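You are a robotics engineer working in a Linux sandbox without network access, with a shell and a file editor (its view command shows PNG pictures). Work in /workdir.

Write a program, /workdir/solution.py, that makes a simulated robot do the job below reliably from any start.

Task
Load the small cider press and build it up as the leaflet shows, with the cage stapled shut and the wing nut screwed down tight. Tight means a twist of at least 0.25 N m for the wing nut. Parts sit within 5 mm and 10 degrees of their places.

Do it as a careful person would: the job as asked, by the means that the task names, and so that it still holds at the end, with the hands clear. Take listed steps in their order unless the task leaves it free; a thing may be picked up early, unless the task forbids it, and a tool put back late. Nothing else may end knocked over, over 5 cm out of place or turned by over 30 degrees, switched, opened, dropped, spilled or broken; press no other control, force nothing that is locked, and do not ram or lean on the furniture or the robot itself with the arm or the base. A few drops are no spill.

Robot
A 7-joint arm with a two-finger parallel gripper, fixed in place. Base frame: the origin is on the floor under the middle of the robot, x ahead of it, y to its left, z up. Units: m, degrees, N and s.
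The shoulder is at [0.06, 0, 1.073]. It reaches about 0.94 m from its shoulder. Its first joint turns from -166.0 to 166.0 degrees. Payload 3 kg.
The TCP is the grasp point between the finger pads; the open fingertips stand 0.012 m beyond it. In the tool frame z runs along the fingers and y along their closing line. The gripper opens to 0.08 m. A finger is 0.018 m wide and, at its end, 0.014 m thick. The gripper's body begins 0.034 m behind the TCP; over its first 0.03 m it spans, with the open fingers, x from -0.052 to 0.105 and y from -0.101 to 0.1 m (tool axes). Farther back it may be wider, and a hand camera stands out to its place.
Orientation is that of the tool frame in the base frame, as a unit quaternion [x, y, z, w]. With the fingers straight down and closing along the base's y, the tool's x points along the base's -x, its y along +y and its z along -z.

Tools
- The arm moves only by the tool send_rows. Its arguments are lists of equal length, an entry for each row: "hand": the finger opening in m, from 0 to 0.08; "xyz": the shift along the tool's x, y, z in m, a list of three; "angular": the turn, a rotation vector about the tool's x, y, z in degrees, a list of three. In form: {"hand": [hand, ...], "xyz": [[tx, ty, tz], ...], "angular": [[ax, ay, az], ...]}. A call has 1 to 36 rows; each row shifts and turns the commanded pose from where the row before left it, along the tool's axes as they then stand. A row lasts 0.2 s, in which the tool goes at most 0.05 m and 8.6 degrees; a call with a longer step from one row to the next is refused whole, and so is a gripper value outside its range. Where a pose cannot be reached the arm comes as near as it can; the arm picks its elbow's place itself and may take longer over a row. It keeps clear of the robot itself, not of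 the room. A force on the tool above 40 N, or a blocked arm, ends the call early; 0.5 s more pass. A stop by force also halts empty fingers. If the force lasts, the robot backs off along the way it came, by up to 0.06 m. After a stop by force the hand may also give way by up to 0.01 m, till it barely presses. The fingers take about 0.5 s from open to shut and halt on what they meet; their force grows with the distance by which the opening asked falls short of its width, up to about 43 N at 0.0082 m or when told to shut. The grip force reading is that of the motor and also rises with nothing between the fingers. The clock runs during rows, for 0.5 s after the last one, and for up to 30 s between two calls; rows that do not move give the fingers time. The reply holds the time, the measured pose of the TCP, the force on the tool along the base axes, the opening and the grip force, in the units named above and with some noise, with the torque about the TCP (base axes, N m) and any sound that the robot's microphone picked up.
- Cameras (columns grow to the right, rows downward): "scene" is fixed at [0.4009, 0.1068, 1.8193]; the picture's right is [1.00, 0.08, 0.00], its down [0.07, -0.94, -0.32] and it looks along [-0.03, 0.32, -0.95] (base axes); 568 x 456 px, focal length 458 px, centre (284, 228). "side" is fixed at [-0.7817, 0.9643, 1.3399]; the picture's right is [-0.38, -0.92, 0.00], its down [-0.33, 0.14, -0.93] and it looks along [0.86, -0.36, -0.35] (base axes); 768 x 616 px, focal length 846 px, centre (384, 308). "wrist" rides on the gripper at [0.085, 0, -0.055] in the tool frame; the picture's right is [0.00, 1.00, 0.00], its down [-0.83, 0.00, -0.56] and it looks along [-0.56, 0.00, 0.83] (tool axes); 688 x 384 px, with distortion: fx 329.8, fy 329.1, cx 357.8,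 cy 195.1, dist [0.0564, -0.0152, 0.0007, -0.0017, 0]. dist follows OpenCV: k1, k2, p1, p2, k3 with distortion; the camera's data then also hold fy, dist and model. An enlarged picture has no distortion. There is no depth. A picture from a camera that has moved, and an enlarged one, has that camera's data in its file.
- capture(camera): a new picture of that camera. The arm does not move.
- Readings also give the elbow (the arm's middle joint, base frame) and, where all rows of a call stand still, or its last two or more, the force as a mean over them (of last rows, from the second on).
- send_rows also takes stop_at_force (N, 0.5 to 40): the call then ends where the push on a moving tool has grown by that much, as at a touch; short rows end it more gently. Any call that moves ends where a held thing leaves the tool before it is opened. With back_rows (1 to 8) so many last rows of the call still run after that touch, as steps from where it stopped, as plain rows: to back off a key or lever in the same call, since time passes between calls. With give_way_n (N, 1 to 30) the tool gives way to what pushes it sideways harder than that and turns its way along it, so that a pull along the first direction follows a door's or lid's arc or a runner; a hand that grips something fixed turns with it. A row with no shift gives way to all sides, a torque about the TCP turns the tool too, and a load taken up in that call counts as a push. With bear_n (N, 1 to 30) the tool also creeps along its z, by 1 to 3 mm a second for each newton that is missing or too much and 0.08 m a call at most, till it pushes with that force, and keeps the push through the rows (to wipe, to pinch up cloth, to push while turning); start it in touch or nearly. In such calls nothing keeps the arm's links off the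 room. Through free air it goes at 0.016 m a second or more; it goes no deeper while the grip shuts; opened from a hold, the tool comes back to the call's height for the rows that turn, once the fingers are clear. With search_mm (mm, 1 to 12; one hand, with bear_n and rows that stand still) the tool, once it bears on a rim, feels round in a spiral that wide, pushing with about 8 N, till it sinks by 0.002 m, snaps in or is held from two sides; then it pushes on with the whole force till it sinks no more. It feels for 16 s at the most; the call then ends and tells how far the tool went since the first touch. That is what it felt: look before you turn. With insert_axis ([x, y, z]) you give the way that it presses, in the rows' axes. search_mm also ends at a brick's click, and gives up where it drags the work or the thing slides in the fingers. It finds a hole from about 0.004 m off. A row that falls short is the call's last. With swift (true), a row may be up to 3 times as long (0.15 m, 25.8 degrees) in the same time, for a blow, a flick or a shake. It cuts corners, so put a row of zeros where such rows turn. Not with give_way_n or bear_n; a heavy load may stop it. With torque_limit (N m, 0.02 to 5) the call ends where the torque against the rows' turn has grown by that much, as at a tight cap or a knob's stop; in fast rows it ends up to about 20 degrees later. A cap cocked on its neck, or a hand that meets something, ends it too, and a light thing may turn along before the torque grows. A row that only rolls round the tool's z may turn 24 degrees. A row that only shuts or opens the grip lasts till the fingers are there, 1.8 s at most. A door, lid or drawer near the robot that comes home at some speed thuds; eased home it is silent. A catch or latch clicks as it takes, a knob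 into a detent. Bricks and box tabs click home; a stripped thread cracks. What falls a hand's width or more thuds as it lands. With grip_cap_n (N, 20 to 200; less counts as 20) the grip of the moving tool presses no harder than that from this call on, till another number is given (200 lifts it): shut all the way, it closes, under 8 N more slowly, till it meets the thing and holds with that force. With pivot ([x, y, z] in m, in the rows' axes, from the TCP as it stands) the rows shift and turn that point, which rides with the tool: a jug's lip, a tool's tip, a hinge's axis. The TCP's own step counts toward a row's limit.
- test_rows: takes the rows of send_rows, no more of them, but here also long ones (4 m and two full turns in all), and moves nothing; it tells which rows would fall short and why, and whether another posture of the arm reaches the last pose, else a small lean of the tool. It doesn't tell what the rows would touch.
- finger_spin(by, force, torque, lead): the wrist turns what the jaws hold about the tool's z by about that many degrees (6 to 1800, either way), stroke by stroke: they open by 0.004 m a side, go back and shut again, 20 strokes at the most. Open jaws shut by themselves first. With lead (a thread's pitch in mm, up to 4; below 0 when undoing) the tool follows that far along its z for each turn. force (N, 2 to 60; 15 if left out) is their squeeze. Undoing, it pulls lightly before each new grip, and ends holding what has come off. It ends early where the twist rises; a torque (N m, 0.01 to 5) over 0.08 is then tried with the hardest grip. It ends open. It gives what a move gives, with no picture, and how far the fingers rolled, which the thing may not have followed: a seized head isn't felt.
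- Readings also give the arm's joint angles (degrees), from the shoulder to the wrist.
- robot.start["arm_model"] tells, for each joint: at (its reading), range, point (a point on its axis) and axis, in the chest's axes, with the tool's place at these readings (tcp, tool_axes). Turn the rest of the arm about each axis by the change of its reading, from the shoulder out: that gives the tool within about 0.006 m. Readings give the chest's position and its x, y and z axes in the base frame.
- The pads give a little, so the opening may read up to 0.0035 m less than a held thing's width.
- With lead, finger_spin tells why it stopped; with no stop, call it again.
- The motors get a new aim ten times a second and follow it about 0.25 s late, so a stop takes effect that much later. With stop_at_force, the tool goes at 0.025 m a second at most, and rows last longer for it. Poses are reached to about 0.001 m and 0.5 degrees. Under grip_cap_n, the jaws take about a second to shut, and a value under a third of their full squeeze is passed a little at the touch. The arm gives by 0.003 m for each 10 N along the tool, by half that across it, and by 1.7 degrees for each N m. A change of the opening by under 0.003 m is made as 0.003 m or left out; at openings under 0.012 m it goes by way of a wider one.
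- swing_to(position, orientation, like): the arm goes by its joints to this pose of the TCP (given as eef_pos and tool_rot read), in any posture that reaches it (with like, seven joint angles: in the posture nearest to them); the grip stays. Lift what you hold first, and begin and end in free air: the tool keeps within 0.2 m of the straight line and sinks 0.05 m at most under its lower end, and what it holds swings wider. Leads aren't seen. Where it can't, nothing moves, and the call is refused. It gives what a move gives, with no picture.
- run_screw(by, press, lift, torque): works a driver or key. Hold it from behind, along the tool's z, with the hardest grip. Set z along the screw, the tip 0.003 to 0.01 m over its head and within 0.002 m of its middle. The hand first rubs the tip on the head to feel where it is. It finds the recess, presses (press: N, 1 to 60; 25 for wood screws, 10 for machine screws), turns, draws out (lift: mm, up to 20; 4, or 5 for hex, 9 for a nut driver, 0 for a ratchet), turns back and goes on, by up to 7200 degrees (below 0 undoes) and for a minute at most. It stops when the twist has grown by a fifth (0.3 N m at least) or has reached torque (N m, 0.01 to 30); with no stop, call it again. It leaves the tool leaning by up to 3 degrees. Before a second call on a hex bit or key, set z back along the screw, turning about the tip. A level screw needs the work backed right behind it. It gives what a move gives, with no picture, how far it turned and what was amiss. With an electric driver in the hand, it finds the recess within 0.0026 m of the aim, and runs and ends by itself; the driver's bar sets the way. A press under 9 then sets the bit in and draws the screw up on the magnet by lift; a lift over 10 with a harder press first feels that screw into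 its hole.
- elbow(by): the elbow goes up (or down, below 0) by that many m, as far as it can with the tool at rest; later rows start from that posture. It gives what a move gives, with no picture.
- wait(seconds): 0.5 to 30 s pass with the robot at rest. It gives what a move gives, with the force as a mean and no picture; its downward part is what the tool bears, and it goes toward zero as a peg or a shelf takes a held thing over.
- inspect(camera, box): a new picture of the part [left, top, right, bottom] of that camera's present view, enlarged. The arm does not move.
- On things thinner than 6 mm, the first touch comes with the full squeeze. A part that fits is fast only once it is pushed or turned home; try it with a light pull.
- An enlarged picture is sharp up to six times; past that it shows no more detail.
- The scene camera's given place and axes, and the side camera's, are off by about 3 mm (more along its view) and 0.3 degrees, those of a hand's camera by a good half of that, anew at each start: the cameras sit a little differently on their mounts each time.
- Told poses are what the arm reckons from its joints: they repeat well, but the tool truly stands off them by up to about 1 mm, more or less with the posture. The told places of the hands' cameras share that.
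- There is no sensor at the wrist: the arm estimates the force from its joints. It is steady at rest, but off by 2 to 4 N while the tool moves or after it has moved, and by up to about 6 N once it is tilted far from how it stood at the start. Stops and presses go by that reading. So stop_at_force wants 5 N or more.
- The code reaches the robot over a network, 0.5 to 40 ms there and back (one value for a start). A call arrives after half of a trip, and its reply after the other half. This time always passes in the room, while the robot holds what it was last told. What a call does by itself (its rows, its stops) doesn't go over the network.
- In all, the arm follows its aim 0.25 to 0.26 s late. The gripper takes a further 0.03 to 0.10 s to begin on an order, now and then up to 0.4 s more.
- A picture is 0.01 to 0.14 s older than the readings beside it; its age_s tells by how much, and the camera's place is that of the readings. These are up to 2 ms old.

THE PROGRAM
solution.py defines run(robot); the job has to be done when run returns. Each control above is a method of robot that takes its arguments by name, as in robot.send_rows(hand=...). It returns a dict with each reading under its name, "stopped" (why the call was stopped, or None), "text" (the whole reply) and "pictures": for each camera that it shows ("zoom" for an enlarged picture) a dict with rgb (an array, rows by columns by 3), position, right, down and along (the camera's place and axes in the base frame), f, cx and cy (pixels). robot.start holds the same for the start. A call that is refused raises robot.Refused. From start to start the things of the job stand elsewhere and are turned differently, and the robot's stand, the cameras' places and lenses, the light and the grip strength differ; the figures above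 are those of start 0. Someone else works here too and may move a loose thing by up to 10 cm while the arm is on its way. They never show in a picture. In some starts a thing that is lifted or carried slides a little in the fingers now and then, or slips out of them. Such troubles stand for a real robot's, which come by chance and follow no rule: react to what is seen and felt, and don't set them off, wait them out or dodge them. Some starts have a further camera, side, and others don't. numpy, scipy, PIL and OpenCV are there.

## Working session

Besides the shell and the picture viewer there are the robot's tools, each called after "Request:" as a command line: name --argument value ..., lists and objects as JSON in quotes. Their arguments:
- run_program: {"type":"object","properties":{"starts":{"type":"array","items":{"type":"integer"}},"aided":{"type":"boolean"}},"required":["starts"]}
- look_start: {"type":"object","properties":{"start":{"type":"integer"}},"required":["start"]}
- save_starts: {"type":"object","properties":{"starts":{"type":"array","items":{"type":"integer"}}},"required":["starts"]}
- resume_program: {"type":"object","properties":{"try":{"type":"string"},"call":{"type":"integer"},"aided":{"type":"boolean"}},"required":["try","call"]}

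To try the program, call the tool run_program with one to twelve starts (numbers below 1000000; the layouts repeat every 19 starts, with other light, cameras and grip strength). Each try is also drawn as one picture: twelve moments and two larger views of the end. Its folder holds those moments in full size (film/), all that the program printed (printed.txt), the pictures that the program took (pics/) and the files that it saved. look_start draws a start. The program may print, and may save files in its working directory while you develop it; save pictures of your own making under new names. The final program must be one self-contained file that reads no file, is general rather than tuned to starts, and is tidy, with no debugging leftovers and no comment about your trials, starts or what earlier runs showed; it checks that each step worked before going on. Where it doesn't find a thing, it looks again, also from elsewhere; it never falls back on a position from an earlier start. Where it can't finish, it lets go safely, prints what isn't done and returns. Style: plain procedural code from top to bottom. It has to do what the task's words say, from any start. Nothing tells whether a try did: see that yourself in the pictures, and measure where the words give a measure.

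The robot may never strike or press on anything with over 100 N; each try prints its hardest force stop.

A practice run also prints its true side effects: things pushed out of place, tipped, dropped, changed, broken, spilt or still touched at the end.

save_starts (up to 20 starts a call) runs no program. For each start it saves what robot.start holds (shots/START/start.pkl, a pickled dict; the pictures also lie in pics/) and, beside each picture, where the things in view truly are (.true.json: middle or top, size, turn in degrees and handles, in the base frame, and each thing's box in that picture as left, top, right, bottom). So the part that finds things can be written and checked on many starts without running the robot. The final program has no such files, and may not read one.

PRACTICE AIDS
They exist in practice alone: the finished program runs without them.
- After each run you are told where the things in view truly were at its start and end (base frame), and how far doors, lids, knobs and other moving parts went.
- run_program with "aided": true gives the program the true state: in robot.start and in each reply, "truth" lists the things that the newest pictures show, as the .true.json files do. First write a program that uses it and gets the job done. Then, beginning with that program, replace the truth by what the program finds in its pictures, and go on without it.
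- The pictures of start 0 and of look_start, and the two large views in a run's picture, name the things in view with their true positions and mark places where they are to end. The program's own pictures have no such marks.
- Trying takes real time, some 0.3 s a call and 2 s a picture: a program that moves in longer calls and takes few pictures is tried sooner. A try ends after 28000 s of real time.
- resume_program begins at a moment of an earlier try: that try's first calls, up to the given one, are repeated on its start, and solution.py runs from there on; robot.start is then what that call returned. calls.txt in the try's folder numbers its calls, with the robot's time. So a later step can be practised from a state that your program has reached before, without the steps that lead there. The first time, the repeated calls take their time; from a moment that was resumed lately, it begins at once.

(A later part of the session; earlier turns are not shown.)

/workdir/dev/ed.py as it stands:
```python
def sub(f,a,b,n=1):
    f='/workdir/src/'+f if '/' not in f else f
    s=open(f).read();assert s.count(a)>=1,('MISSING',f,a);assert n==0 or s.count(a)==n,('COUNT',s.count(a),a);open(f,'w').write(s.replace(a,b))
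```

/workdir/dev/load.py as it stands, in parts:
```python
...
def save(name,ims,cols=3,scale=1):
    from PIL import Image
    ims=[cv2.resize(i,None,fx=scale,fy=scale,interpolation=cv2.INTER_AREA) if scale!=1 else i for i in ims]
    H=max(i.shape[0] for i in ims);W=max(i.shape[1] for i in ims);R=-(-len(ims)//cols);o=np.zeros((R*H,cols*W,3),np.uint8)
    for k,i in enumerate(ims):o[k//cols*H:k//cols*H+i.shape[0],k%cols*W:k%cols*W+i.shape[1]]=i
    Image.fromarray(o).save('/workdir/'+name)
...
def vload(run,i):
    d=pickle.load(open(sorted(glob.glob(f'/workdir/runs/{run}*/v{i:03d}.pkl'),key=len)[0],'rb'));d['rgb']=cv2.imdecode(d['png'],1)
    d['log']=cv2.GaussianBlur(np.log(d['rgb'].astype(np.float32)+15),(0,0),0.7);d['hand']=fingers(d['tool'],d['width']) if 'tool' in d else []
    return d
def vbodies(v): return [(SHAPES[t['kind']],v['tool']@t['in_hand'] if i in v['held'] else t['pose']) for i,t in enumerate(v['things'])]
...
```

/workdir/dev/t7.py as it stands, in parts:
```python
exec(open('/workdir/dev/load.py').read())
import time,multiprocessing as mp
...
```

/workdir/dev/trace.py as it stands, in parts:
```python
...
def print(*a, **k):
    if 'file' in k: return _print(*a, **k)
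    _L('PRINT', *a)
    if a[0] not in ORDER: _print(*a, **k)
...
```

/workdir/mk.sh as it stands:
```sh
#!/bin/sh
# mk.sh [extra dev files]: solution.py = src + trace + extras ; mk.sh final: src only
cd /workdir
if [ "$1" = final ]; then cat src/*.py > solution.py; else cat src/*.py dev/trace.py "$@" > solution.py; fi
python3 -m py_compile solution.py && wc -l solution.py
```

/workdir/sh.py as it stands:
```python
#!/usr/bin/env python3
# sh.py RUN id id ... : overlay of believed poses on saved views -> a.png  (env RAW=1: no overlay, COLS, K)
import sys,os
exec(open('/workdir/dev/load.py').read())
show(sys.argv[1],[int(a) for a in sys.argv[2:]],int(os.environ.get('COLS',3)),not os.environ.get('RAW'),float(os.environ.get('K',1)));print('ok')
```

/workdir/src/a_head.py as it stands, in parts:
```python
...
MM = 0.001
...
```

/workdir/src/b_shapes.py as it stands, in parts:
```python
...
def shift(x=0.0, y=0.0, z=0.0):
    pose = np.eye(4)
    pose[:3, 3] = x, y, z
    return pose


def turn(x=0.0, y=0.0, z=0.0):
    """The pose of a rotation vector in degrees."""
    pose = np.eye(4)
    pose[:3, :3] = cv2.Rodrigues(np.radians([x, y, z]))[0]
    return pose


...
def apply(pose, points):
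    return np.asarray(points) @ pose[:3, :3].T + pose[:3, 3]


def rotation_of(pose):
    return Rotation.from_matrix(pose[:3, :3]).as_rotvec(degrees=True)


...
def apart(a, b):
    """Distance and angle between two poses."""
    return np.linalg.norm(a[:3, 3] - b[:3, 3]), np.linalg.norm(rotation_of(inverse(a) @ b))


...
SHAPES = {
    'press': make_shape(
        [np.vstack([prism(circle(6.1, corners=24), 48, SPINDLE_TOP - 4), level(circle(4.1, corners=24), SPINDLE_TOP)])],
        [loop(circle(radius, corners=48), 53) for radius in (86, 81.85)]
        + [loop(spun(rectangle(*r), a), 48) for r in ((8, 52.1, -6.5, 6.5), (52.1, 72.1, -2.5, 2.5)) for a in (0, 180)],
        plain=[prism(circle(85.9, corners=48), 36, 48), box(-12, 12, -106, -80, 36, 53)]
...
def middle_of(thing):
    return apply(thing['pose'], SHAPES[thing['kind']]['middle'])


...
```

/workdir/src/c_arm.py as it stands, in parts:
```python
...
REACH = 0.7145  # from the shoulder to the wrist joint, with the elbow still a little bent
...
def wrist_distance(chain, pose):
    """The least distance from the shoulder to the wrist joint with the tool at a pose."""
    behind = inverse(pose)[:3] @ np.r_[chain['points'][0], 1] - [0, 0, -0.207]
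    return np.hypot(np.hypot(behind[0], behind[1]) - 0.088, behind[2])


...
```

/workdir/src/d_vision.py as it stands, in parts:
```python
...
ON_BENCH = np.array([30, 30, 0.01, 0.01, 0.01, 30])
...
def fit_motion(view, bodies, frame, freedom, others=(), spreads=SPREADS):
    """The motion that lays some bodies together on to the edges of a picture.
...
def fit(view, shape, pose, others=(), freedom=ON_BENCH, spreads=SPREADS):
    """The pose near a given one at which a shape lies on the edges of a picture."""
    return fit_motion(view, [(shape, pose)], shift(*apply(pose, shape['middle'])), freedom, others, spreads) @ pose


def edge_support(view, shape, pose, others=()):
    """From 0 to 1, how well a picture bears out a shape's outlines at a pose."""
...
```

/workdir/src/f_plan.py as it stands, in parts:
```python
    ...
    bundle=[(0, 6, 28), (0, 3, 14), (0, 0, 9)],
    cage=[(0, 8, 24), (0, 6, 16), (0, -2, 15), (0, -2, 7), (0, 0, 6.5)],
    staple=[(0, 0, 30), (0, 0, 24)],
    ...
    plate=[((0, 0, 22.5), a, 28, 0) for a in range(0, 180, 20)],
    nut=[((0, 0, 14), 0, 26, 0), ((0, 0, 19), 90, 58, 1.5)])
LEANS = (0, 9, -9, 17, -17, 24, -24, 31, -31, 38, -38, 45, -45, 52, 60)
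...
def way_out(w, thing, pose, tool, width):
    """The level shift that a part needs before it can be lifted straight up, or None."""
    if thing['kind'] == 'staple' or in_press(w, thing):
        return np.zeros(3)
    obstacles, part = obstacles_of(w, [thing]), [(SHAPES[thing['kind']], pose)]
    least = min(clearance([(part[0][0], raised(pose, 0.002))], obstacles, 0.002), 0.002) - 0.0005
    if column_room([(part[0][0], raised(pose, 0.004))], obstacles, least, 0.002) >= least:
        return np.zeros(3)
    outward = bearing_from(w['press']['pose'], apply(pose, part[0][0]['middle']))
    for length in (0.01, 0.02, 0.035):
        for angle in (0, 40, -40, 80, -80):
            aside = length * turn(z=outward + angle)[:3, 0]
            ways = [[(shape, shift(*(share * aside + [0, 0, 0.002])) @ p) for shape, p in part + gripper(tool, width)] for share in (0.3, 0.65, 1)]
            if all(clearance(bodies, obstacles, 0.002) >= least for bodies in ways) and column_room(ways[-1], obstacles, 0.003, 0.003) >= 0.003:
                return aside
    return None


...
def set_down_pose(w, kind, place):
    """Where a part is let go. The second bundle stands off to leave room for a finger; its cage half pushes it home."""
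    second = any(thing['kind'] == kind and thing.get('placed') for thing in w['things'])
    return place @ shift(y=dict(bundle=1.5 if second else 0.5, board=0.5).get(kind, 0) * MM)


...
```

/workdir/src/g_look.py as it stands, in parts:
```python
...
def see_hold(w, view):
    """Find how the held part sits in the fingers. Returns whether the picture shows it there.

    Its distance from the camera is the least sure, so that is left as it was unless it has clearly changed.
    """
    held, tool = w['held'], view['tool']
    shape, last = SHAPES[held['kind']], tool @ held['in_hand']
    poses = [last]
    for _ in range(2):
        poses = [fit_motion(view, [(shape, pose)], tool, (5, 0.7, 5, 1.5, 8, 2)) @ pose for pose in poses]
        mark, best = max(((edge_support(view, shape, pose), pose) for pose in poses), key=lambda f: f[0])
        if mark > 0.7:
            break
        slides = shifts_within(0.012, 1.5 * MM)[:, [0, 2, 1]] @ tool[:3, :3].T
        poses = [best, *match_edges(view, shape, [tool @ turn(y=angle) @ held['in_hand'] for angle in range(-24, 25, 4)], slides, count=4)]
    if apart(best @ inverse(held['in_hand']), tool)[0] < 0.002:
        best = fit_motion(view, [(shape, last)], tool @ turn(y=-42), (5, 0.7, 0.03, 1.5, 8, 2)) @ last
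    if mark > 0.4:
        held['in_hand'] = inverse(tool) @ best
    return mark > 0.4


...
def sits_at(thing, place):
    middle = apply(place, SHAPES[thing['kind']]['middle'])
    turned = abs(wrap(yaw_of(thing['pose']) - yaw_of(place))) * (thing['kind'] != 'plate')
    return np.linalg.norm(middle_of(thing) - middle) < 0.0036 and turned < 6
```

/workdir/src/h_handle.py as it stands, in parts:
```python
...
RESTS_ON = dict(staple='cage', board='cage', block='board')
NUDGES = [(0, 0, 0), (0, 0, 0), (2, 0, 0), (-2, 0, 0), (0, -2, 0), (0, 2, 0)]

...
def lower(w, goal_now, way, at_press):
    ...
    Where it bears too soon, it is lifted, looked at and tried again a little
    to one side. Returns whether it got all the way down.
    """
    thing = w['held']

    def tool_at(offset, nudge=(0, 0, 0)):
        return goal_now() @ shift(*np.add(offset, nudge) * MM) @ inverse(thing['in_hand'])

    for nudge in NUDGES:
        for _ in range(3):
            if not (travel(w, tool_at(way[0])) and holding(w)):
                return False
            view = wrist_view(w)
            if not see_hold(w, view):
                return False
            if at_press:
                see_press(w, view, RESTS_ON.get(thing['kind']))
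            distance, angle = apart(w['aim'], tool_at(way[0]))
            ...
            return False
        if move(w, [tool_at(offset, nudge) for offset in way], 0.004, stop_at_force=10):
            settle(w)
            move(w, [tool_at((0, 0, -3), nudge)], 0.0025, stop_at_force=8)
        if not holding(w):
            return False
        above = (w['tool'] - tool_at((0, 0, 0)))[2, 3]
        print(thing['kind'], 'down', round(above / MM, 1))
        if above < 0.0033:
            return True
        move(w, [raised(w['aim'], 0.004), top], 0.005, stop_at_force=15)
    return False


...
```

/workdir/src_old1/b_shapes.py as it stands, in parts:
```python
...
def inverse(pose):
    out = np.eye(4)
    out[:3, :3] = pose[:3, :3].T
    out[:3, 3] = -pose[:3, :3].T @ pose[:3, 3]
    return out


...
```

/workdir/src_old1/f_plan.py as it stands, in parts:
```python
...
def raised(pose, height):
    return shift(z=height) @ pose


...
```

```bash
cd /workdir && sed -n '/^\[8[5-9] /p;/^\[9[0-8] /p' runs/022_start3/log.txt | cut -c1-170; COLS=2 K=1.4 python3 sh.py 022_start3 18 23 24 27
```

```text
[85 157s]   . 2 rows err [ 0.3  0.4 -0.3] 0.4 z 85.7 F [0.9 0.9 0.6] M [-0.29 -0.13 -0.08] w 0.0227 q [14 50  6 87 74 23 75]
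[86 158s]   . 1 rows err [ 0.4  0.5 -0.2] 0.3 z 85.8 F [0.93 0.83 0.83] M [-0.29 -0.17 -0.07] w 0.0098 q [14 50  6 87 74 23 75]
[87 160s]   . 7 rows err [ 0.4  1.  -0.7] 0.4 z 118.3 F [-0.3  3.  -2.9] M [-0.4  -0.39 -0.08] w 0.0098 q [15 46  5 89 72 24 78]
[88 160s] hold v22 True [0.7 0.9 0.6] [-0.9  0.2  1. ] 0.86 w 0.0098
[89 166s]   . 21 rows err [-0.3 -0.2 -1.2] 0.2 z 152.6 F [ 0.8  0.4 -0.7] M [-0.22 -0.14  0.41] w 0.0098 q [ 23  34  12 102  42  63  52]
[90 167s] hold v23 True [-0.  -0.1 -0. ] [0.  0.  0.1] 0.88 w 0.0098
[90 167s] press v23 ['[ 0.8 -0.2 -0. ] [-0. -0. -0.]']
[91 170s]   . 10 rows err [-0.4 -0.7 -2. ] 0.2 z 134.3 F [ 1.4 -0.2 -0.3] M [-0.11 -0.15  0.34] w 0.0098 q [ 23  34  13 104  42  62  50]
[92 171s]   . 2 rows err [ 0.7 -0.1 -0.2] 0.3 z 136.1 F [ 1.2  0.4 -0.9] M [-0.1  -0.06  0.33] w 0.0098 q [ 23  34  13 104  42  62  50]
[93 172s]   . 2 rows err [-0.4 -0.3  0.2] 0.5 z 136.5 F [ 1.2  0.9 -0.3] M [-0.19 -0.2   0.36] w 0.0098 q [ 23  34  12 103  42  62  51]
[94 173s]   ! send_rows {'stop_at_force': 8} ['stopped in row 4: the force on the tool changed by as much as was asked']
[94 173s]   . 4 rows err [1.  0.3 4.8] 0.8 z 131.6 F [0.5 1.3 2.3] M [-0.45 -0.21  0.48] w 0.0098 q [ 23  35  12 103  41  62  51]
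[94 173s] PRINT cage down 1.8
[95 174s]   . 1 rows err [-1.  -0.5 -0.1] 0.8 z 131.5 F [1.27 1.79 1.69] M [-0.39 -0.17  0.32] w 0.0138 q [ 23  35  13 104  42  62  50]
[96 176s]   . 5 rows err [-1.6 -0.9 -0. ] 0.8 z 156.6 F [0.4 0.8 0. ] M [-0.3  -0.03  0.39] w 0.0138 q [ 22  32  13 104  42  63  52]
[97 177s]   . 3 rows err [-1.7 -0.7  0.4] 0.8 z 202.0 F [1.9 1.2 0.8] M [-0.36 -0.03  0.34] w 0.0138 q [ 22  28  13 104  41  67  55]
[98 177s] press v24 ['[ 0.3  0.  -0. ] [-0.  0. -0.]']
[98 178s] refit v24 cage 0.67 [-0.3  3.2  0. ] [-0.  -0.   2.3]
[98 178s] PRINT cage True [-0.3  3.2  0. ] 2.3
[98 178s] == pick staple [0.249, 0.551, 0.768] at [ 0.  0. 16.] lean 0 skew (0, 0) cost 0.0 aside [0. 0. 0.] t 171.1
ok
```

View /workdir/a.png

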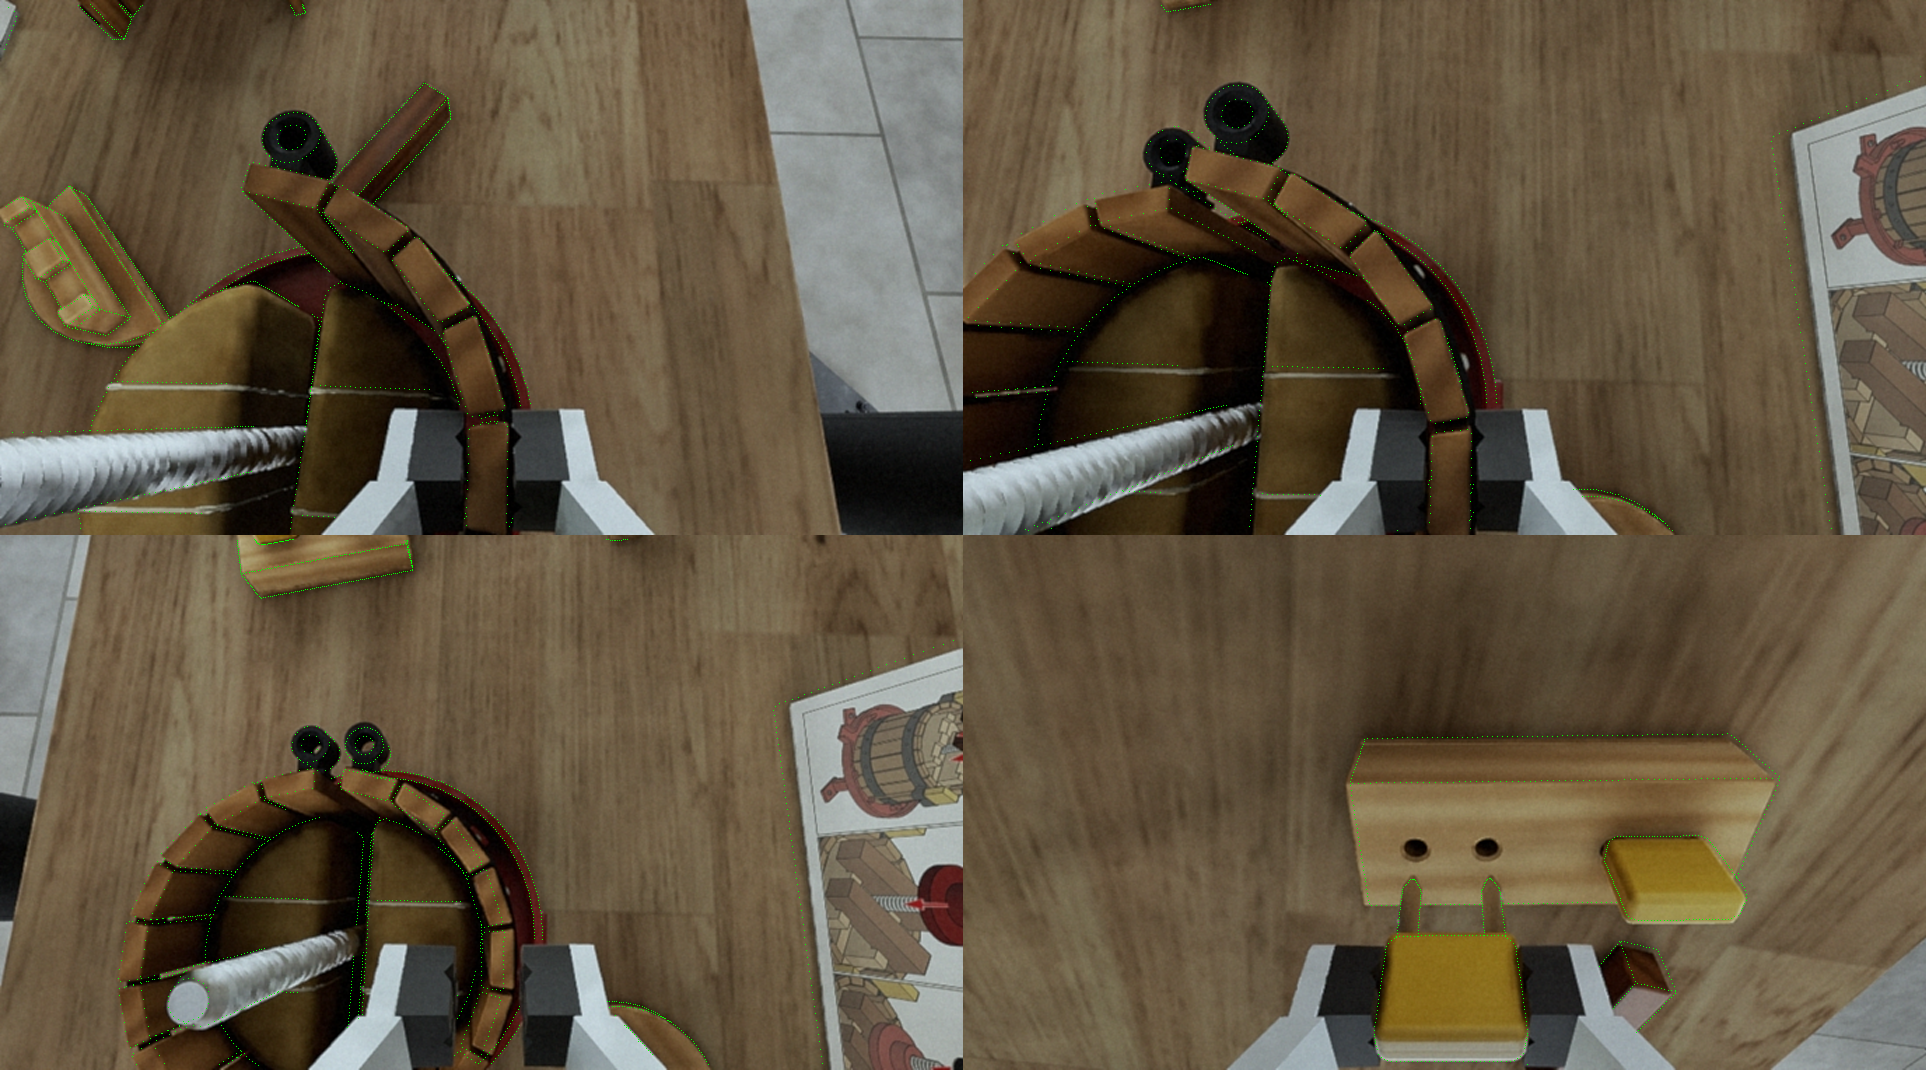

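```bash
cd /workdir && export OMP_NUM_THREADS=1 OPENBLAS_NUM_THREADS=1; cat > /tmp/t.py <<'EOF'
exec(open('/workdir/dev/load.py').read())
np.set_printoptions(precision=1,suppress=True)
for i in (19,23,24,28,29,33):
    v=vload('022_start3',i); B=vbodies(v); P=v['things'][0]['pose']
    for k,t in enumerate(v['things']):
        if t['kind'] in('cage','bundle') and np.linalg.norm((B[k][1]-P)[:2,3])<0.03:
            O=B[:k]+B[k+1:]; sh,p=B[k]
            pl=min([P@turn(z=a)@shift(z=0.044) for a in (0,180)],key=lambda q:apart(q,p)[1])
            q=fit(v,sh,p,O,(5,5,3,5,5,5) if t['kind']=='cage' else ON_BENCH); q=fit(v,sh,q,O,(5,5,3,5,5,5) if t['kind']=='cage' else ON_BENCH); e=inverse(pl)@q
            print(i,t['kind'],k,e[:3,3]/MM,rotation_of(e),round(edge_support(v,sh,q,O),2),'ends',(apply(e,np.array([[-57,4.3,0],[57,4.3,0],[0,64,0]])*MM)/MM).tolist().__repr__()[:0], (apply(e,np.array([[-57,4.3,0],[57,4.3,0],[0,64,0]])*MM)/MM)[:,1:].ravel() if t['kind']=='cage' else '')
EOF
python3 /tmp/t.py
```

```text
19 bundle 3 [0.3 0.6 0. ] [-0.  -0.  -0.2] 0.77 ends  
19 bundle 4 [ 0.9  1.4 -0. ] [0.  0.  1.6] 0.88 ends  
19 cage 9 [0.3 0.2 0.8] [0.3 0.  0.3] 0.87 ends  [ 4.1  0.9  4.8  0.8 64.2  1.1]
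23 bundle 3 [-1.7  1.2  0. ] [ 0.  -0.  -0.3] 0.7 ends  
23 bundle 4 [2.3 1.4 0. ] [-0.   0.   1.1] 0.86 ends  
23 cage 8 [ 0.9  7.4 23.1] [ 0.1 -0.3 -0.2] 0.89 ends  [11.9 22.9 11.6 23.4 71.4 23.2]
23 cage 9 [ 0.2  1.5 -1.3] [ 0.2 -1.  -0.3] 0.82 ends  [ 6.1 -2.3  5.5 -0.3 65.5 -1.1]
24 bundle 3 [-2.1  2.7 -0. ] [ 0.  -0.  -2.9] 0.55 ends  
24 bundle 4 [0.7 0.3 0. ] [-0.   0.   0.2] 0.79 ends  
24 cage 8 [-1.4 -1.3  4.7] [-2.8  1.2  1.1] 0.9 ends  [ 1.9  5.7  4.1  3.3 62.6  1.5]
24 cage 9 [ 0.8  0.7 -0.4] [ 0.5 -0.6  0.3] 0.81 ends  [ 4.7 -1.   5.3  0.3 64.7  0.1]
28 bundle 3 [-3.  -1.1  0. ] [ -0.   -0.  -11.2] 0.47 ends  
28 bundle 4 [-2.2 -0.4 -0. ] [ 0.   0.  -1.4] 0.8 ends  
28 cage 8 [ 2.3 -3.4  4.5] [-4.2 -0.8  1.6] 0.71 ends  [-0.8  3.4  2.5  4.9 60.4 -0.2]
28 cage 9 [-0.3 -0.4  0.4] [-0.   0.4  0.1] 0.78 ends  [ 3.8  0.8  4.  -0.  63.6  0.3]
29 bundle 3 [-0.1 -0.3  0. ] [-0.  -0.  -1.2] 0.83 ends  
29 bundle 4 [-0.9 -0.4 -0. ] [ 0.   0.  -1.2] 0.81 ends  
29 cage 8 [-3.  -0.   1.9] [-1.3  2.2  1.7] 0.77 ends  [ 2.6  4.   6.  -0.5 63.9  0.5]
29 cage 9 [-0.3  0.3  0.8] [0.  0.5 1.7] 0.84 ends  [ 2.9  1.3  6.3  0.4 64.2  0.9]
33 bundle 3 [-0.3  2.7  0. ] [ 0.  -0.  -0.3] 0.06 ends  
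33 bundle 4 [15.6  1.7  0. ] [-0.  -0.   4.9] 0.89 ends  
33 cage 8 [-0.7 -0.2  1.4] [-0.9 -0.2  1.3] 0.73 ends  [ 2.8  1.2  5.4  1.5 63.8  0.4]
33 cage 9 [-0.9  1.4  0.3] [0.1 0.7 1.1] 0.79 ends  [ 4.6  0.9  6.7 -0.4 65.3  0.4]
```

```bash
cd /workdir && export OMP_NUM_THREADS=1 OPENBLAS_NUM_THREADS=1; sed -n '/^\[17[89] /p;/^\[18[0-9] /p;/^\[19[0-3] /p' runs/022_start1/log.txt | cut -c1-150 | grep -v " 1 rows"; grep -h "hold v" runs/022_start*/log.txt runs/015*/log.txt | awk '{gsub(/[\[\]]/," "); if ($6*$6+$7*$7+$8*$8>2.2 || $9*$9+$10*$10+$11*$11>6) print}'; COLS=2 K=1.4 python3 sh.py 022_start2 32 33; cp a.png b.png;  COLS=2 K=1.4 python3 sh.py 022_start1 46 47; python3 -c "
from PIL import Image
a,b=Image.open('b.png'),Image.open('a.png');o=Image.new('RGB',(a.width,a.height*2));o.paste(a,(0,0));o.paste(b,(0,a.height));o.save('a.png');print('joined')"
```

```text
[179 341s]   . 7 rows err [-0.1  0.2 -0.4] 0.3 z 64.6 F [-1.  -0.9 -0.1] M [ 0.03  0.1  -0.19] w 0.0135 q [ 60  14 -18 150 100  18  47]
[180 342s] hold v46 True [-0.4  0.1 -0.3] [ 0.3 -0.3  0.4] 0.87 w 0.0135
[182 360s]   . 45 rows err [-1.1  0.1 -0.5] 0.1 z 179.0 F [ 0.6  0.1 -0.7] M [-0.21  0.13  0.32] w 0.0135 q [ 63  21  -7 113 -26  54 -62]
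[183 361s] hold v47 True [ 0.1 -0.   0.1] [-0.6  0.6 -0.2] 0.91 w 0.0135
[183 361s] press v47 ['[-0.2  0.  -0. ] [ 0.  0. -0.]', '[-0.1  0.1 -0. ] [ 0.   0.  -0.2]', '[ 0.4 -0.  -0. ] [-0. -0.  0.]']
[184 363s]   . 4 rows err [-0.4  0.9 -0.2] 0.2 z 171.4 F [1.4 1.1 0.2] M [-0.18  0.27  0.16] w 0.0135 q [ 63  21  -7 115 -27  52 -61]
[185 365s]   . 2 rows err [-0.8 -0.5 -0.1] 0.2 z 171.5 F [ 1.2  0.8 -0.7] M [-0.23  0.29  0.14] w 0.0135 q [ 63  21  -7 115 -27  52 -61]
[186 366s]   . 2 rows err [0.  0.3 0.4] 0.3 z 172.0 F [ 1.5  0.3 -0.8] M [-0.15  0.17  0.09] w 0.0135 q [ 63  21  -7 115 -26  52 -61]
[187 368s]   ! send_rows {'stop_at_force': 8} ['stopped in row 5: the force on the tool changed by as much as was asked']
[187 368s]   . 15 rows err [ 0.2  0.5 32.3] 0.4 z 166.9 F [ 0.7 -0.5  0. ] M [0.   0.26 0.28] w 0.0135 q [ 63  22  -7 115 -26  51 -61]
[187 368s] PRINT board down 29.3
[188 370s]   . 3 rows err [ 0.3 -0.8 -0.2] 0.2 z 179.4 F [ 0.4  0.  -1. ] M [-0.34  0.15 -0.06] w 0.0135 q [ 63  21  -7 114 -26  53 -62]
[190 372s] hold v48 True [-0.  0. -0.] [ 0.4 -0.   0.1] 0.9 w 0.0135
[190 372s] press v48 ['[-0.  -0.3 -0. ] [ 0.  0. -0.]', '[ 0.1 -0.1 -0. ] [0.  0.  0.1]', '[ 0.1  0.3 -0. ] [-0. -0. -0.]']
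[191 374s]   . 4 rows err [-0.3 -0.2 -0.6] 0.4 z 171.0 F [0.9 1.  0. ] M [-0.13  0.21  0.18] w 0.0135 q [ 63  22  -7 114 -26  53 -61]
[192 375s]   . 2 rows err [-0.3 -0.1 -0.1] 0.2 z 171.5 F [-0.2 -0.4 -0.9] M [-0.02  0.1   0.24] w 0.0135 q [ 63  22  -7 114 -26  53 -61]
[193 380s]   ! send_rows {'stop_at_force': 8} ['stopped in row 15: the force on the tool changed by as much as was asked']
[193 380s]   . 15 rows err [ 0.7 -0.7  2.9] 0.2 z 137.5 F [-0.6 -0.4  1.6] M [-0.17  0.08  0.28] w 0.0135 q [ 62  25  -7 115 -28  49 -59]
[193 380s] PRINT board down -0.1
 104 195s  hold v26 True   0.2 -0.5  0.2    1.5 -2.2  0.7  0.83 w 0.01
 208 400s  hold v52 True  -2.3 -0.1  1.5   -0.3 -0.2  0.6  0.97 w 0.0175
 222 426s  hold v56 True  -4.   0.1  2.     0.3 -0.2  0.2  0.94 w 0.0175
 224 434s  hold v57 True   2.5 -0.1 -1.8   -0.4 -0.6  0.3  0.93 w 0.0175
 241 481s  hold v61 True  -2.5  0.4  0.9    0.3  0.8 -0.7  0.95 w 0.0175
 111 227s  hold v28 True   1.7  0.1 -1.1    0.1 -0.2 -0.1  0.81 w 0.028
 132 262s  hold v33 True   2.9 -0.1 -1.6    0.4 -0.9 -0.4  0.93 w 0.028
 109 191s  hold v27 True   1.8  0.1 -0.9   -0.1  0.4  0.2  0.87 w 0.028
 243 450s  hold v54 True   1.5  0.1 -1.9   0.1 0.5 0.   0.83 w 0.028
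 301 596s  hold v65 True   0.7  0.1 13.3   -0.1  2.  -0.4  0.84 w 0.027
 333 664s  hold v71 True   1.9 -0.1 -0.9   -0.3 -2.8 -0.   0.9 w 0.027
 385 769s  hold v83 True  -1.2  0.2 -1.1    0.6  4.6 -0.6  0.9 w 0.0281
 440 859s  hold v97 True   2.   0.5 -0.    -0.1 -1.3  0.2  0.94 w 0.0275
 70 134s  hold v17 True   0.5 -1.   0.4   2.9 0.8 0.8  0.54 w 0.0097
 72 142s  hold v18 True  -0.   0.2 -0.    -0.2 -0.8 -2.5  0.87 w 0.0097
 88 166s  hold v22 True   0.4 -0.5  0.4    1.7 -2.1  1.   0.81 w 0.01
 87 158s  hold v22 True   0.  -1.2  0.     1.5 -0.8  1.8  0.74 w 0.0097
 109 191s  hold v28 True  -0.1  0.  -0.     0.2  3.6 -0.1  0.81 w 0.0281
 188 316s  hold v47 True  -4.1 -0.   2.2   -0.1  0.1  0.4  0.95 w 0.0173
 190 322s  hold v48 True   1.9 -0.2 -1.1    0.1  0.  -0.1  0.92 w 0.0172
 216 351s  hold v54 True  -4.3  0.1  2.2    0.2  0.7 -0.2  0.96 w 0.0172
 218 357s  hold v55 True   3.8 -0.4 -1.8    0.  -1.1  0.5  0.91 w 0.0172
ok
ok
joined
```

View /workdir/a.png

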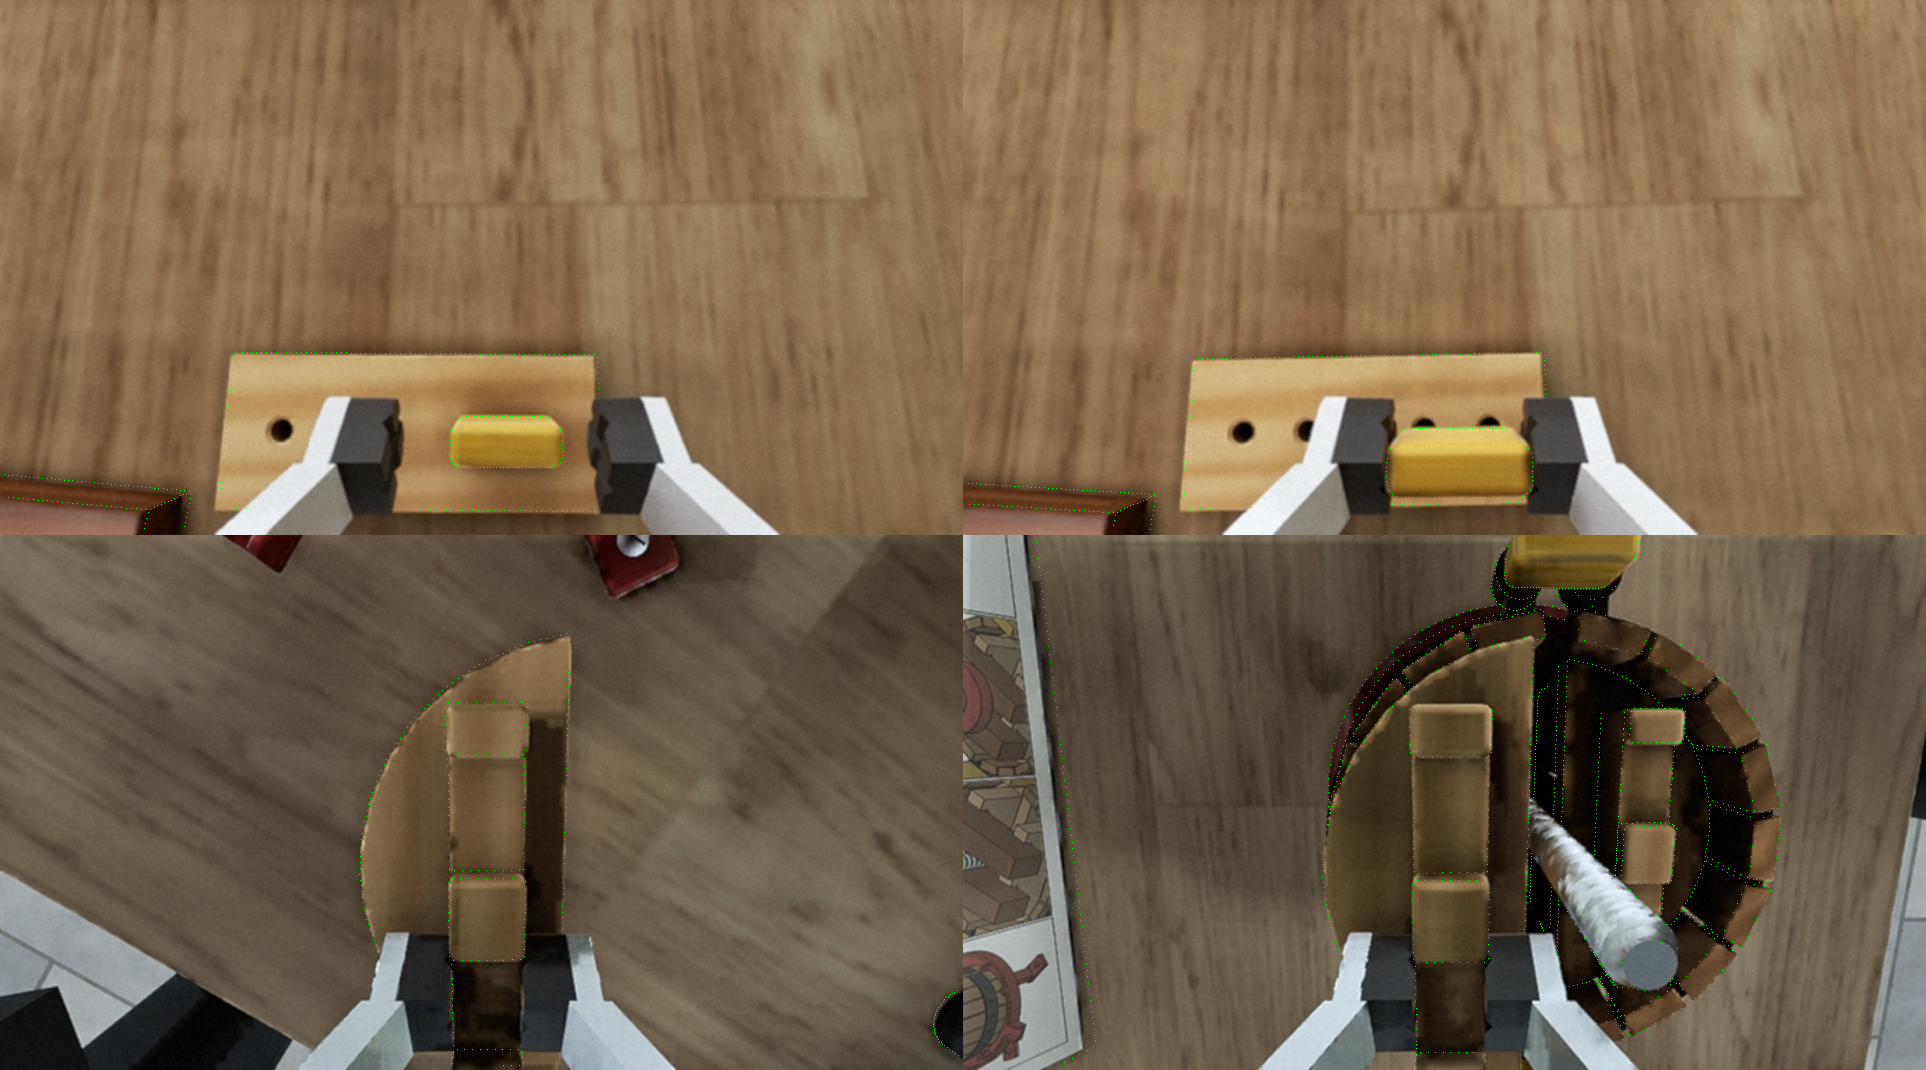

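```bash
cd /workdir && python3 - <<'EOF'
exec(open('/workdir/dev/ed.py').read())
sub('g_look.py','''    if apart(best @ inverse(held['in_hand']), tool)[0] < 0.002:
        best = fit_motion(view, [(shape, last)], tool @ turn(y=-42), (5, 0.7, 0.03, 1.5, 8, 2)) @ last
''','''    steady = fit_motion(view, [(shape, last)], tool @ turn(y=-50), (5, 0.7, 0.03, 1.5, 8, 2)) @ last
    if apart(steady @ inverse(held['in_hand']), tool)[0] < 0.0018 and edge_support(view, shape, steady) > mark - 0.15:
        best = steady
''')
sub('f_plan.py',"cage=[(0, 8, 24), (0, 6, 16), (0, -2, 15), (0, -2, 7), (0, 0, 6.5)],","cage=[(0, 7, 24), (0, 5, 16), (0, -3, 15), (0, -3, 7), (0, 0, 6.5)],")
sub('f_plan.py','''    """Where a part is let go. The second bundle stands off to leave room for a finger; its cage half pushes it home."""''',
'''    """Where a part is let go: a little off the tray's rib. The second bundle leaves room for a finger; its cage half pushes it home."""''')
sub('f_plan.py',"dict(bundle=1.5 if second else 0.5, board=0.5)","dict(bundle=1.5 if second else 0.5, cage=0.8, board=0.5)")
sub('f_plan.py','''            aside = length * turn(z=outward + angle)[:3, 0]
''','''            aside = length * turn(z=outward + angle)[:3, 0]
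            if max(wrist_distance(w['chain'], shift(*aside) @ raised(tool, height)) for height in (0, 0.1)) > REACH:
                continue
''')
sub('h_handle.py',"NUDGES = [(0, 0, 0), (0, 0, 0), (2, 0, 0), (-2, 0, 0), (0, -2, 0), (0, 2, 0)]",
"NUDGES = [(0, 0, 0), (0, 0, 0), (0, 1.5, 0), (0, -1.5, 0), (1.8, 0, 0), (-1.8, 0, 0)]\nDOWN_WITHIN = dict(bundle=2, cage=1.1, staple=3.3, board=2, block=2.5, plate=3.3, nut=3.3)  # mm above its place, at the first try")
sub('h_handle.py',"    for nudge in NUDGES:\n","    for attempt, nudge in enumerate(NUDGES):\n")
sub('h_handle.py',"        if above < 0.0033:\n","        if above < (DOWN_WITHIN[thing['kind']] + 0.3 * attempt + 3 * (not at_press)) * MM:\n")
sub('g_look.py',"    return np.linalg.norm(middle_of(thing) - middle) < 0.0036 and turned < 6","    most, angle = (0.0026, 2) if thing['kind'] == 'cage' else (0.0036, 6)\n    return np.linalg.norm(middle_of(thing) - middle) < most and turned < angle")
sub('f_plan.py',"nut=[((0, 0, 14), 0, 26, 0),","nut=[((0, 0, 16), 0, 26, 0),")
EOF
cat > /tmp/t.py <<'EOF'
exec(open('/workdir/dev/load.py').read())
np.set_printoptions(precision=1,suppress=True)
for run,ids in (('022_start1',(52,56,57,61)),('022_start2',(28,33)),('022_start3',(27,54,65,71)),('015_start13',(47,54))):
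  for i in ids:
    v=vload(run,i); t=v['things'][v['held'][0]]; c=t['in_hand']; w=dict(held=t)
    r=see_hold(w,v); e=t['in_hand']@inverse(c); print(run,i,t['kind'],r,e[:3,3]/MM,rotation_of(e),round(edge_support(v,SHAPES[t['kind']],v['tool']@t['in_hand']),2))
EOF
OMP_NUM_THREADS=1 python3 /tmp/t.py; ./mk.sh
```

```text
022_start1 52 block True [ 0.2 -0.   0.2] [-0.4 -1.3  0.5] 0.96
022_start1 56 block True [0.  0.1 0. ] [ 0.2 -2.1  0.3] 0.93
022_start1 57 block True [-0.4 -0.1 -0.5] [-0.5  0.6  0.3] 0.93
022_start1 61 block True [-0.1  0.4 -0.1] [ 0.5 -0.9 -0.6] 0.95
022_start2 28 staple True [-0.1  0.1 -0.1] [ 0.1  1.8 -0.2] 0.77
022_start2 33 staple True [ 0.1 -0.3  0.1] [ 0.3  0.9 -0.4] 0.88
022_start3 27 staple True [ 0. -0.  0.] [-0.4  2.3  0.1] 0.81
022_start3 54 staple True [-0.7 -0.1 -0.9] [-0.2  2.9 -0.1] 0.75
022_start3 65 staple True [ 0.7  0.1 13.3] [-0.1  2.  -0.4] 0.84
022_start3 71 staple True [-0. -0. -0.] [-0.2  0.1  0.1] 0.89
015_start13 47 block True [ 0.1 -0.   0.2] [-0.1 -1.8  0.4] 0.94
015_start13 54 block True [ 0.1 -0.2  0.1] [ 0.2 -1.3 -0. ] 0.94
1778 solution.py
```

Request:
run_program --starts '[5,6,7,8,9,11]'

```text
start 5: the program ran to its end; ended at 713 s after 470 calls; force stops 1, the hardest at 40 N; side effects: none; picture: runs/023_start5/film.png
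truly, at the start (base frame, m): pulp bundle middle [0.146, 0.365, 0.771], turned 172.0 degrees; cage half middle [0.075, 0.587, 0.786], turned 30.0 degrees; cage staple middle [-0.133, 0.478, 0.767], turned 2.0 degrees; half-moon board middle [0.252, 0.677, 0.758], turned 32.0 degrees; press block middle [0.021, 0.447, 0.75], turned -140.0 degrees; pulp bundle middle [0.61, 0.338, 0.771], turned 4.0 degrees; cage half middle [0.421, 0.592, 0.786], turned 17.0 degrees; cage staple middle [-0.135, 0.534, 0.767], turned 2.0 degrees; half-moon board middle [0.479, 0.479, 0.758], turned 164.0 degrees; press block middle [0.408, 0.359, 0.75], turned 18.0 degrees; pressure plate middle [0.676, 0.618, 0.75], turned 118.0 degrees; wing nut middle [0.608, 0.471, 0.755], turned -45.0 degrees
truly, at the end (base frame, m): pulp bundle middle [0.25, 0.469, 0.815], turned 179.0 degrees; cage half middle [0.25, 0.535, 0.83], turned 1.0 degrees; cage staple middle [0.175, 0.498, 0.871], turned 0.0 degrees; half-moon board middle [0.251, 0.532, 0.864], turned 0.0 degrees; press block middle [0.232, 0.502, 0.888], turned 180.0 degrees; pulp bundle middle [0.25, 0.529, 0.815], turned 0.0 degrees; cage half middle [0.25, 0.465, 0.83], turned -179.0 degrees; cage staple middle [0.327, 0.501, 0.871], turned -3.0 degrees; half-moon board middle [0.25, 0.468, 0.864], turned 180.0 degrees; press block middle [0.27, 0.501, 0.888], turned -1.0 degrees; pressure plate middle [0.251, 0.501, 0.908], turned 115.0 degrees; wing nut middle [0.25, 0.5, 0.934], turned 10.0 degrees; leaflet middle [0.303, 0.852, 0.873], turned 2.0 degrees
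The press is built up and the wing nut is tight.

start 6: the program ran to its end; ended at 482 s after 272 calls; force stops 0; side effects: none; picture: runs/023_start6/film.png
truly, at the start (base frame, m): pulp bundle middle [0.218, 0.456, 0.771], turned 129.0 degrees; cage half middle [0.345, 0.686, 0.786], turned 149.0 degrees; cage staple middle [-0.001, 0.723, 0.767], turned -49.0 degrees; half-moon board middle [0.217, 0.636, 0.758], turned 117.0 degrees; press block middle [0.358, 0.808, 0.75], turned 32.0 degrees; pulp bundle middle [0.43, 0.258, 0.771], turned -36.0 degrees; cage half middle [0.6, 0.467, 0.786], turned 132.0 degrees; cage staple middle [0.041, 0.76, 0.767], turned -49.0 degrees; half-moon board middle [0.481, 0.384, 0.758], turned 15.0 degrees; press block middle [0.675, 0.131, 0.75], turned -145.0 degrees; pressure plate middle [0.539, 0.193, 0.75], turned -136.0 degrees; wing nut middle [0.67, 0.37, 0.755], turned -142.0 degrees
truly, at the end (base frame, m): pulp bundle middle [0.367, 0.509, 0.815], turned 135.0 degrees; cage half middle [0.415, 0.55, 0.832], turned -43.0 degrees; cage staple middle [0.335, 0.578, 0.877], turned -62.0 degrees; half-moon board middle [0.367, 0.509, 0.864], turned 135.0 degrees; press block middle [0.171, 0.567, 0.75], turned 32.0 degrees; pulp bundle middle [0.413, 0.55, 0.815], turned -43.0 degrees; cage half middle [0.365, 0.506, 0.83], turned 136.0 degrees; cage staple middle [0.447, 0.475, 0.871], turned -63.0 degrees; half-moon board middle [0.415, 0.547, 0.864], turned -45.0 degrees; press block middle [0.405, 0.516, 0.888], turned -50.0 degrees; pressure plate middle [0.539, 0.193, 0.75], turned -136.0 degrees; wing nut middle [0.67, 0.37, 0.755], turned -142.0 degrees; staple block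 middle [0.019, 0.741, 0.753], turned -49.0 degrees
Not done: a block cannot be set down. Still to be fitted: block, plate, nut.

start 7: the program ran to its end; ended at 407 s after 241 calls; force stops 0; side effects: none; picture: runs/023_start7/film.png
truly, at the start (base frame, m): pulp bundle middle [0.293, 0.429, 0.771], turned 150.0 degrees; cage half middle [0.554, 0.575, 0.786], turned -47.0 degrees; cage staple middle [0.284, 0.623, 0.767], turned -10.0 degrees; half-moon board middle [0.189, 0.746, 0.758], turned -117.0 degrees; press block middle [0.082, 0.637, 0.75], turned -128.0 degrees; pulp bundle middle [0.519, 0.189, 0.771], turned 124.0 degrees; cage half middle [0.662, 0.385, 0.786], turned -37.0 degrees; cage staple middle [0.294, 0.678, 0.767], turned -10.0 degrees; half-moon board middle [0.574, 0.307, 0.758], turned -77.0 degrees; press block middle [0.378, 0.309, 0.75], turned 46.0 degrees; pressure plate middle [0.764, 0.18, 0.75], turned 123.0 degrees; wing nut middle [0.689, 0.498, 0.755], turned -24.0 degrees; staple block middle [0.289, 0.651, 0.753], turned -10.0 degrees
truly, at the end (base frame, m): pulp bundle middle [0.482, 0.482, 0.815], turned -45.0 degrees; cage half middle [0.485, 0.484, 0.83], turned -45.0 degrees; cage staple middle [0.406, 0.513, 0.871], turned -47.0 degrees; half-moon board middle [0.438, 0.437, 0.864], turned 134.0 degrees; press block middle [0.448, 0.475, 0.888], turned -45.0 degrees; pulp bundle middle [0.438, 0.437, 0.815], turned 136.0 degrees; cage half middle [0.435, 0.435, 0.83], turned 136.0 degrees; cage staple middle [0.514, 0.407, 0.871], turned 134.0 degrees; half-moon board middle [0.483, 0.483, 0.864], turned -45.0 degrees; press block middle [0.475, 0.446, 0.888], turned 135.0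 degrees; pressure plate middle [0.461, 0.46, 0.908], turned 134.0 degrees; wing nut middle [0.689, 0.498, 0.755], turned -24.0 degrees; staple block middle [0.289, 0.651, 0.753], turned -10.0 degrees; leaflet middle [0.72, 0.68, 0.873], turned -49.0 degrees
Not done: no nut can be reached. Still to be fitted: nut.

start 8: the program ran to its end; ended at 594 s after 373 calls; force stops 0; side effects: none; picture: runs/023_start8/film.png
truly, at the start (base frame, m): pulp bundle middle [0.629, 0.229, 0.771], turned -38.0 degrees; cage half middle [0.852, 0.171, 0.786], turned 34.0 degrees; cage staple middle [0.74, 0.297, 0.767], turned -65.0 degrees; half-moon board middle [0.856, -0.005, 0.758], turned 39.0 degrees; press block middle [0.778, 0.439, 0.75], turned -146.0 degrees; pulp bundle middle [0.547, 0.037, 0.771], turned 107.0 degrees; cage half middle [0.713, -0.401, 0.786], turned -84.0 degrees; cage staple middle [0.791, 0.321, 0.767], turned -65.0 degrees; half-moon board middle [0.919, -0.215, 0.758], turned -171.0 degrees; press block middle [0.671, -0.149, 0.75], turned -84.0 degrees; pressure plate middle [0.565, -0.218, 0.75], turned 153.0 degrees; wing nut middle [0.562, -0.423, 0.755], turned 52.0 degrees
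truly, at the end (base frame, m): pulp bundle middle [0.732, 0.0, 0.815], turned -90.0 degrees; cage half middle [0.665, -0.001, 0.83], turned 91.0 degrees; cage staple middle [0.7, 0.076, 0.871], turned -89.0 degrees; half-moon board middle [0.67, -0.001, 0.864], turned 90.0 degrees; press block middle [0.702, -0.02, 0.888], turned -89.0 degrees; pulp bundle middle [0.671, 0.0, 0.815], turned 90.0 degrees; cage half middle [0.736, 0.0, 0.83], turned -90.0 degrees; cage staple middle [0.702, -0.076, 0.871], turned -90.0 degrees; half-moon board middle [0.734, 0.0, 0.864], turned -90.0 degrees; press block middle [0.7, 0.019, 0.888], turned -89.0 degrees; pressure plate middle [0.701, -0.001, 0.908], turned 147.0 degrees; wing nut middle [0.709, -0.103, 0.753], turned 65.0 degrees
Not done: no nut can be reached. Still to be fitted: nut.

start 9: the program ran to its end; ended at 66 s after 39 calls; force stops 0; side effects: none; picture: runs/023_start9/film.png
truly, at the start (base frame, m): pulp bundle middle [0.542, 0.254, 0.771], turned 71.0 degrees; cage half middle [0.84, 0.387, 0.786], turned -31.0 degrees; cage staple middle [0.618, 0.45, 0.767], turned -103.0 degrees; half-moon board middle [0.868, 0.215, 0.758], turned -136.0 degrees; press block middle [0.667, 0.211, 0.75], turned -83.0 degrees; pulp bundle middle [0.625, -0.129, 0.771], turned -123.0 degrees; cage half middle [0.844, 0.032, 0.786], turned -122.0 degrees; cage staple middle [0.673, 0.437, 0.767], turned -103.0 degrees; half-moon board middle [0.61, -0.285, 0.758], turned -39.0 degrees; press block middle [0.581, 0.106, 0.75], turned 113.0 degrees; pressure plate middle [0.786, -0.355, 0.75], turned 161.0 degrees; wing nut middle [0.81, -0.148, 0.755], turned -53.0 degrees
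truly, at the end (base frame, m): pulp bundle middle [0.67, 0.049, 0.815], turned 90.0 degrees; cage half middle [0.84, 0.387, 0.786], turned -31.0 degrees; cage staple middle [0.618, 0.45, 0.767], turned -103.0 degrees; half-moon board middle [0.868, 0.215, 0.758], turned -136.0 degrees; press block middle [0.667, 0.211, 0.75], turned -83.0 degrees; pulp bundle middle [0.625, -0.129, 0.771], turned -123.0 degrees; cage half middle [0.844, 0.032, 0.786], turned -122.0 degrees; cage staple middle [0.673, 0.437, 0.767], turned -103.0 degrees; half-moon board middle [0.61, -0.285, 0.758], turned -39.0 degrees; press block middle [0.581, 0.106, 0.75], turned 113.0 degrees; pressure plate middle [0.786, -0.355, 0.75], turned 161.0 degrees; wing nut middle [0.81, -0.148, 0.755], turned -53.0 degrees; leaflet middle [1.05, 0.055, 0.873], turned -93.0 degrees
Not done: no bundle can be reached. Still to be fitted: bundle, cage, staple, board, block, plate, nut.

start 11: the program ran to its end; ended at 628 s after 391 calls; force stops 0; side effects: none; picture: runs/023_start11/film.png
truly, at the start (base frame, m): pulp bundle middle [0.228, 0.522, 0.771], turned 34.0 degrees; cage half middle [0.36, 0.704, 0.786], turned 137.0 degrees; cage staple middle [0.191, 0.753, 0.767], turned -23.0 degrees; half-moon board middle [0.314, 0.385, 0.758], turned 1.0 degrees; press block middle [0.155, 0.607, 0.75], turned -121.0 degrees; pulp bundle middle [0.626, 0.075, 0.771], turned 147.0 degrees; cage half middle [0.66, 0.435, 0.786], turned 47.0 degrees; cage staple middle [0.213, 0.804, 0.767], turned -23.0 degrees; half-moon board middle [0.536, 0.579, 0.758], turned -77.0 degrees; press block middle [0.511, 0.371, 0.75], turned -172.0 degrees; pressure plate middle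 [0.772, 0.13, 0.75], turned -50.0 degrees; wing nut middle [0.484, 0.246, 0.755], turned -39.0 degrees
truly, at the end (base frame, m): pulp bundle middle [0.447, 0.516, 0.815], turned -44.0 degrees; cage half middle [0.4, 0.47, 0.83], turned 135.0 degrees; cage staple middle [0.477, 0.442, 0.871], turned -46.0 degrees; half-moon board middle [0.448, 0.517, 0.865], turned -45.0 degrees; press block middle [0.439, 0.479, 0.888], turned -46.0 degrees; pulp bundle middle [0.403, 0.473, 0.815], turned 135.0 degrees; cage half middle [0.45, 0.52, 0.83], turned -45.0 degrees; cage staple middle [0.371, 0.549, 0.871], turned -46.0 degrees; half-moon board middle [0.403, 0.473, 0.864], turned 135.0 degrees; press block middle [0.413, 0.508, 0.888], turned -45.0 degrees; pressure plate middle [0.425, 0.495, 0.908], turned -41.0 degrees; wing nut middle [0.424, 0.495, 0.934], turned -63.0 degrees; leaflet middle [0.695, 0.719, 0.873], turned -45.0 degrees
The press is built up and the wing nut is tight.
```

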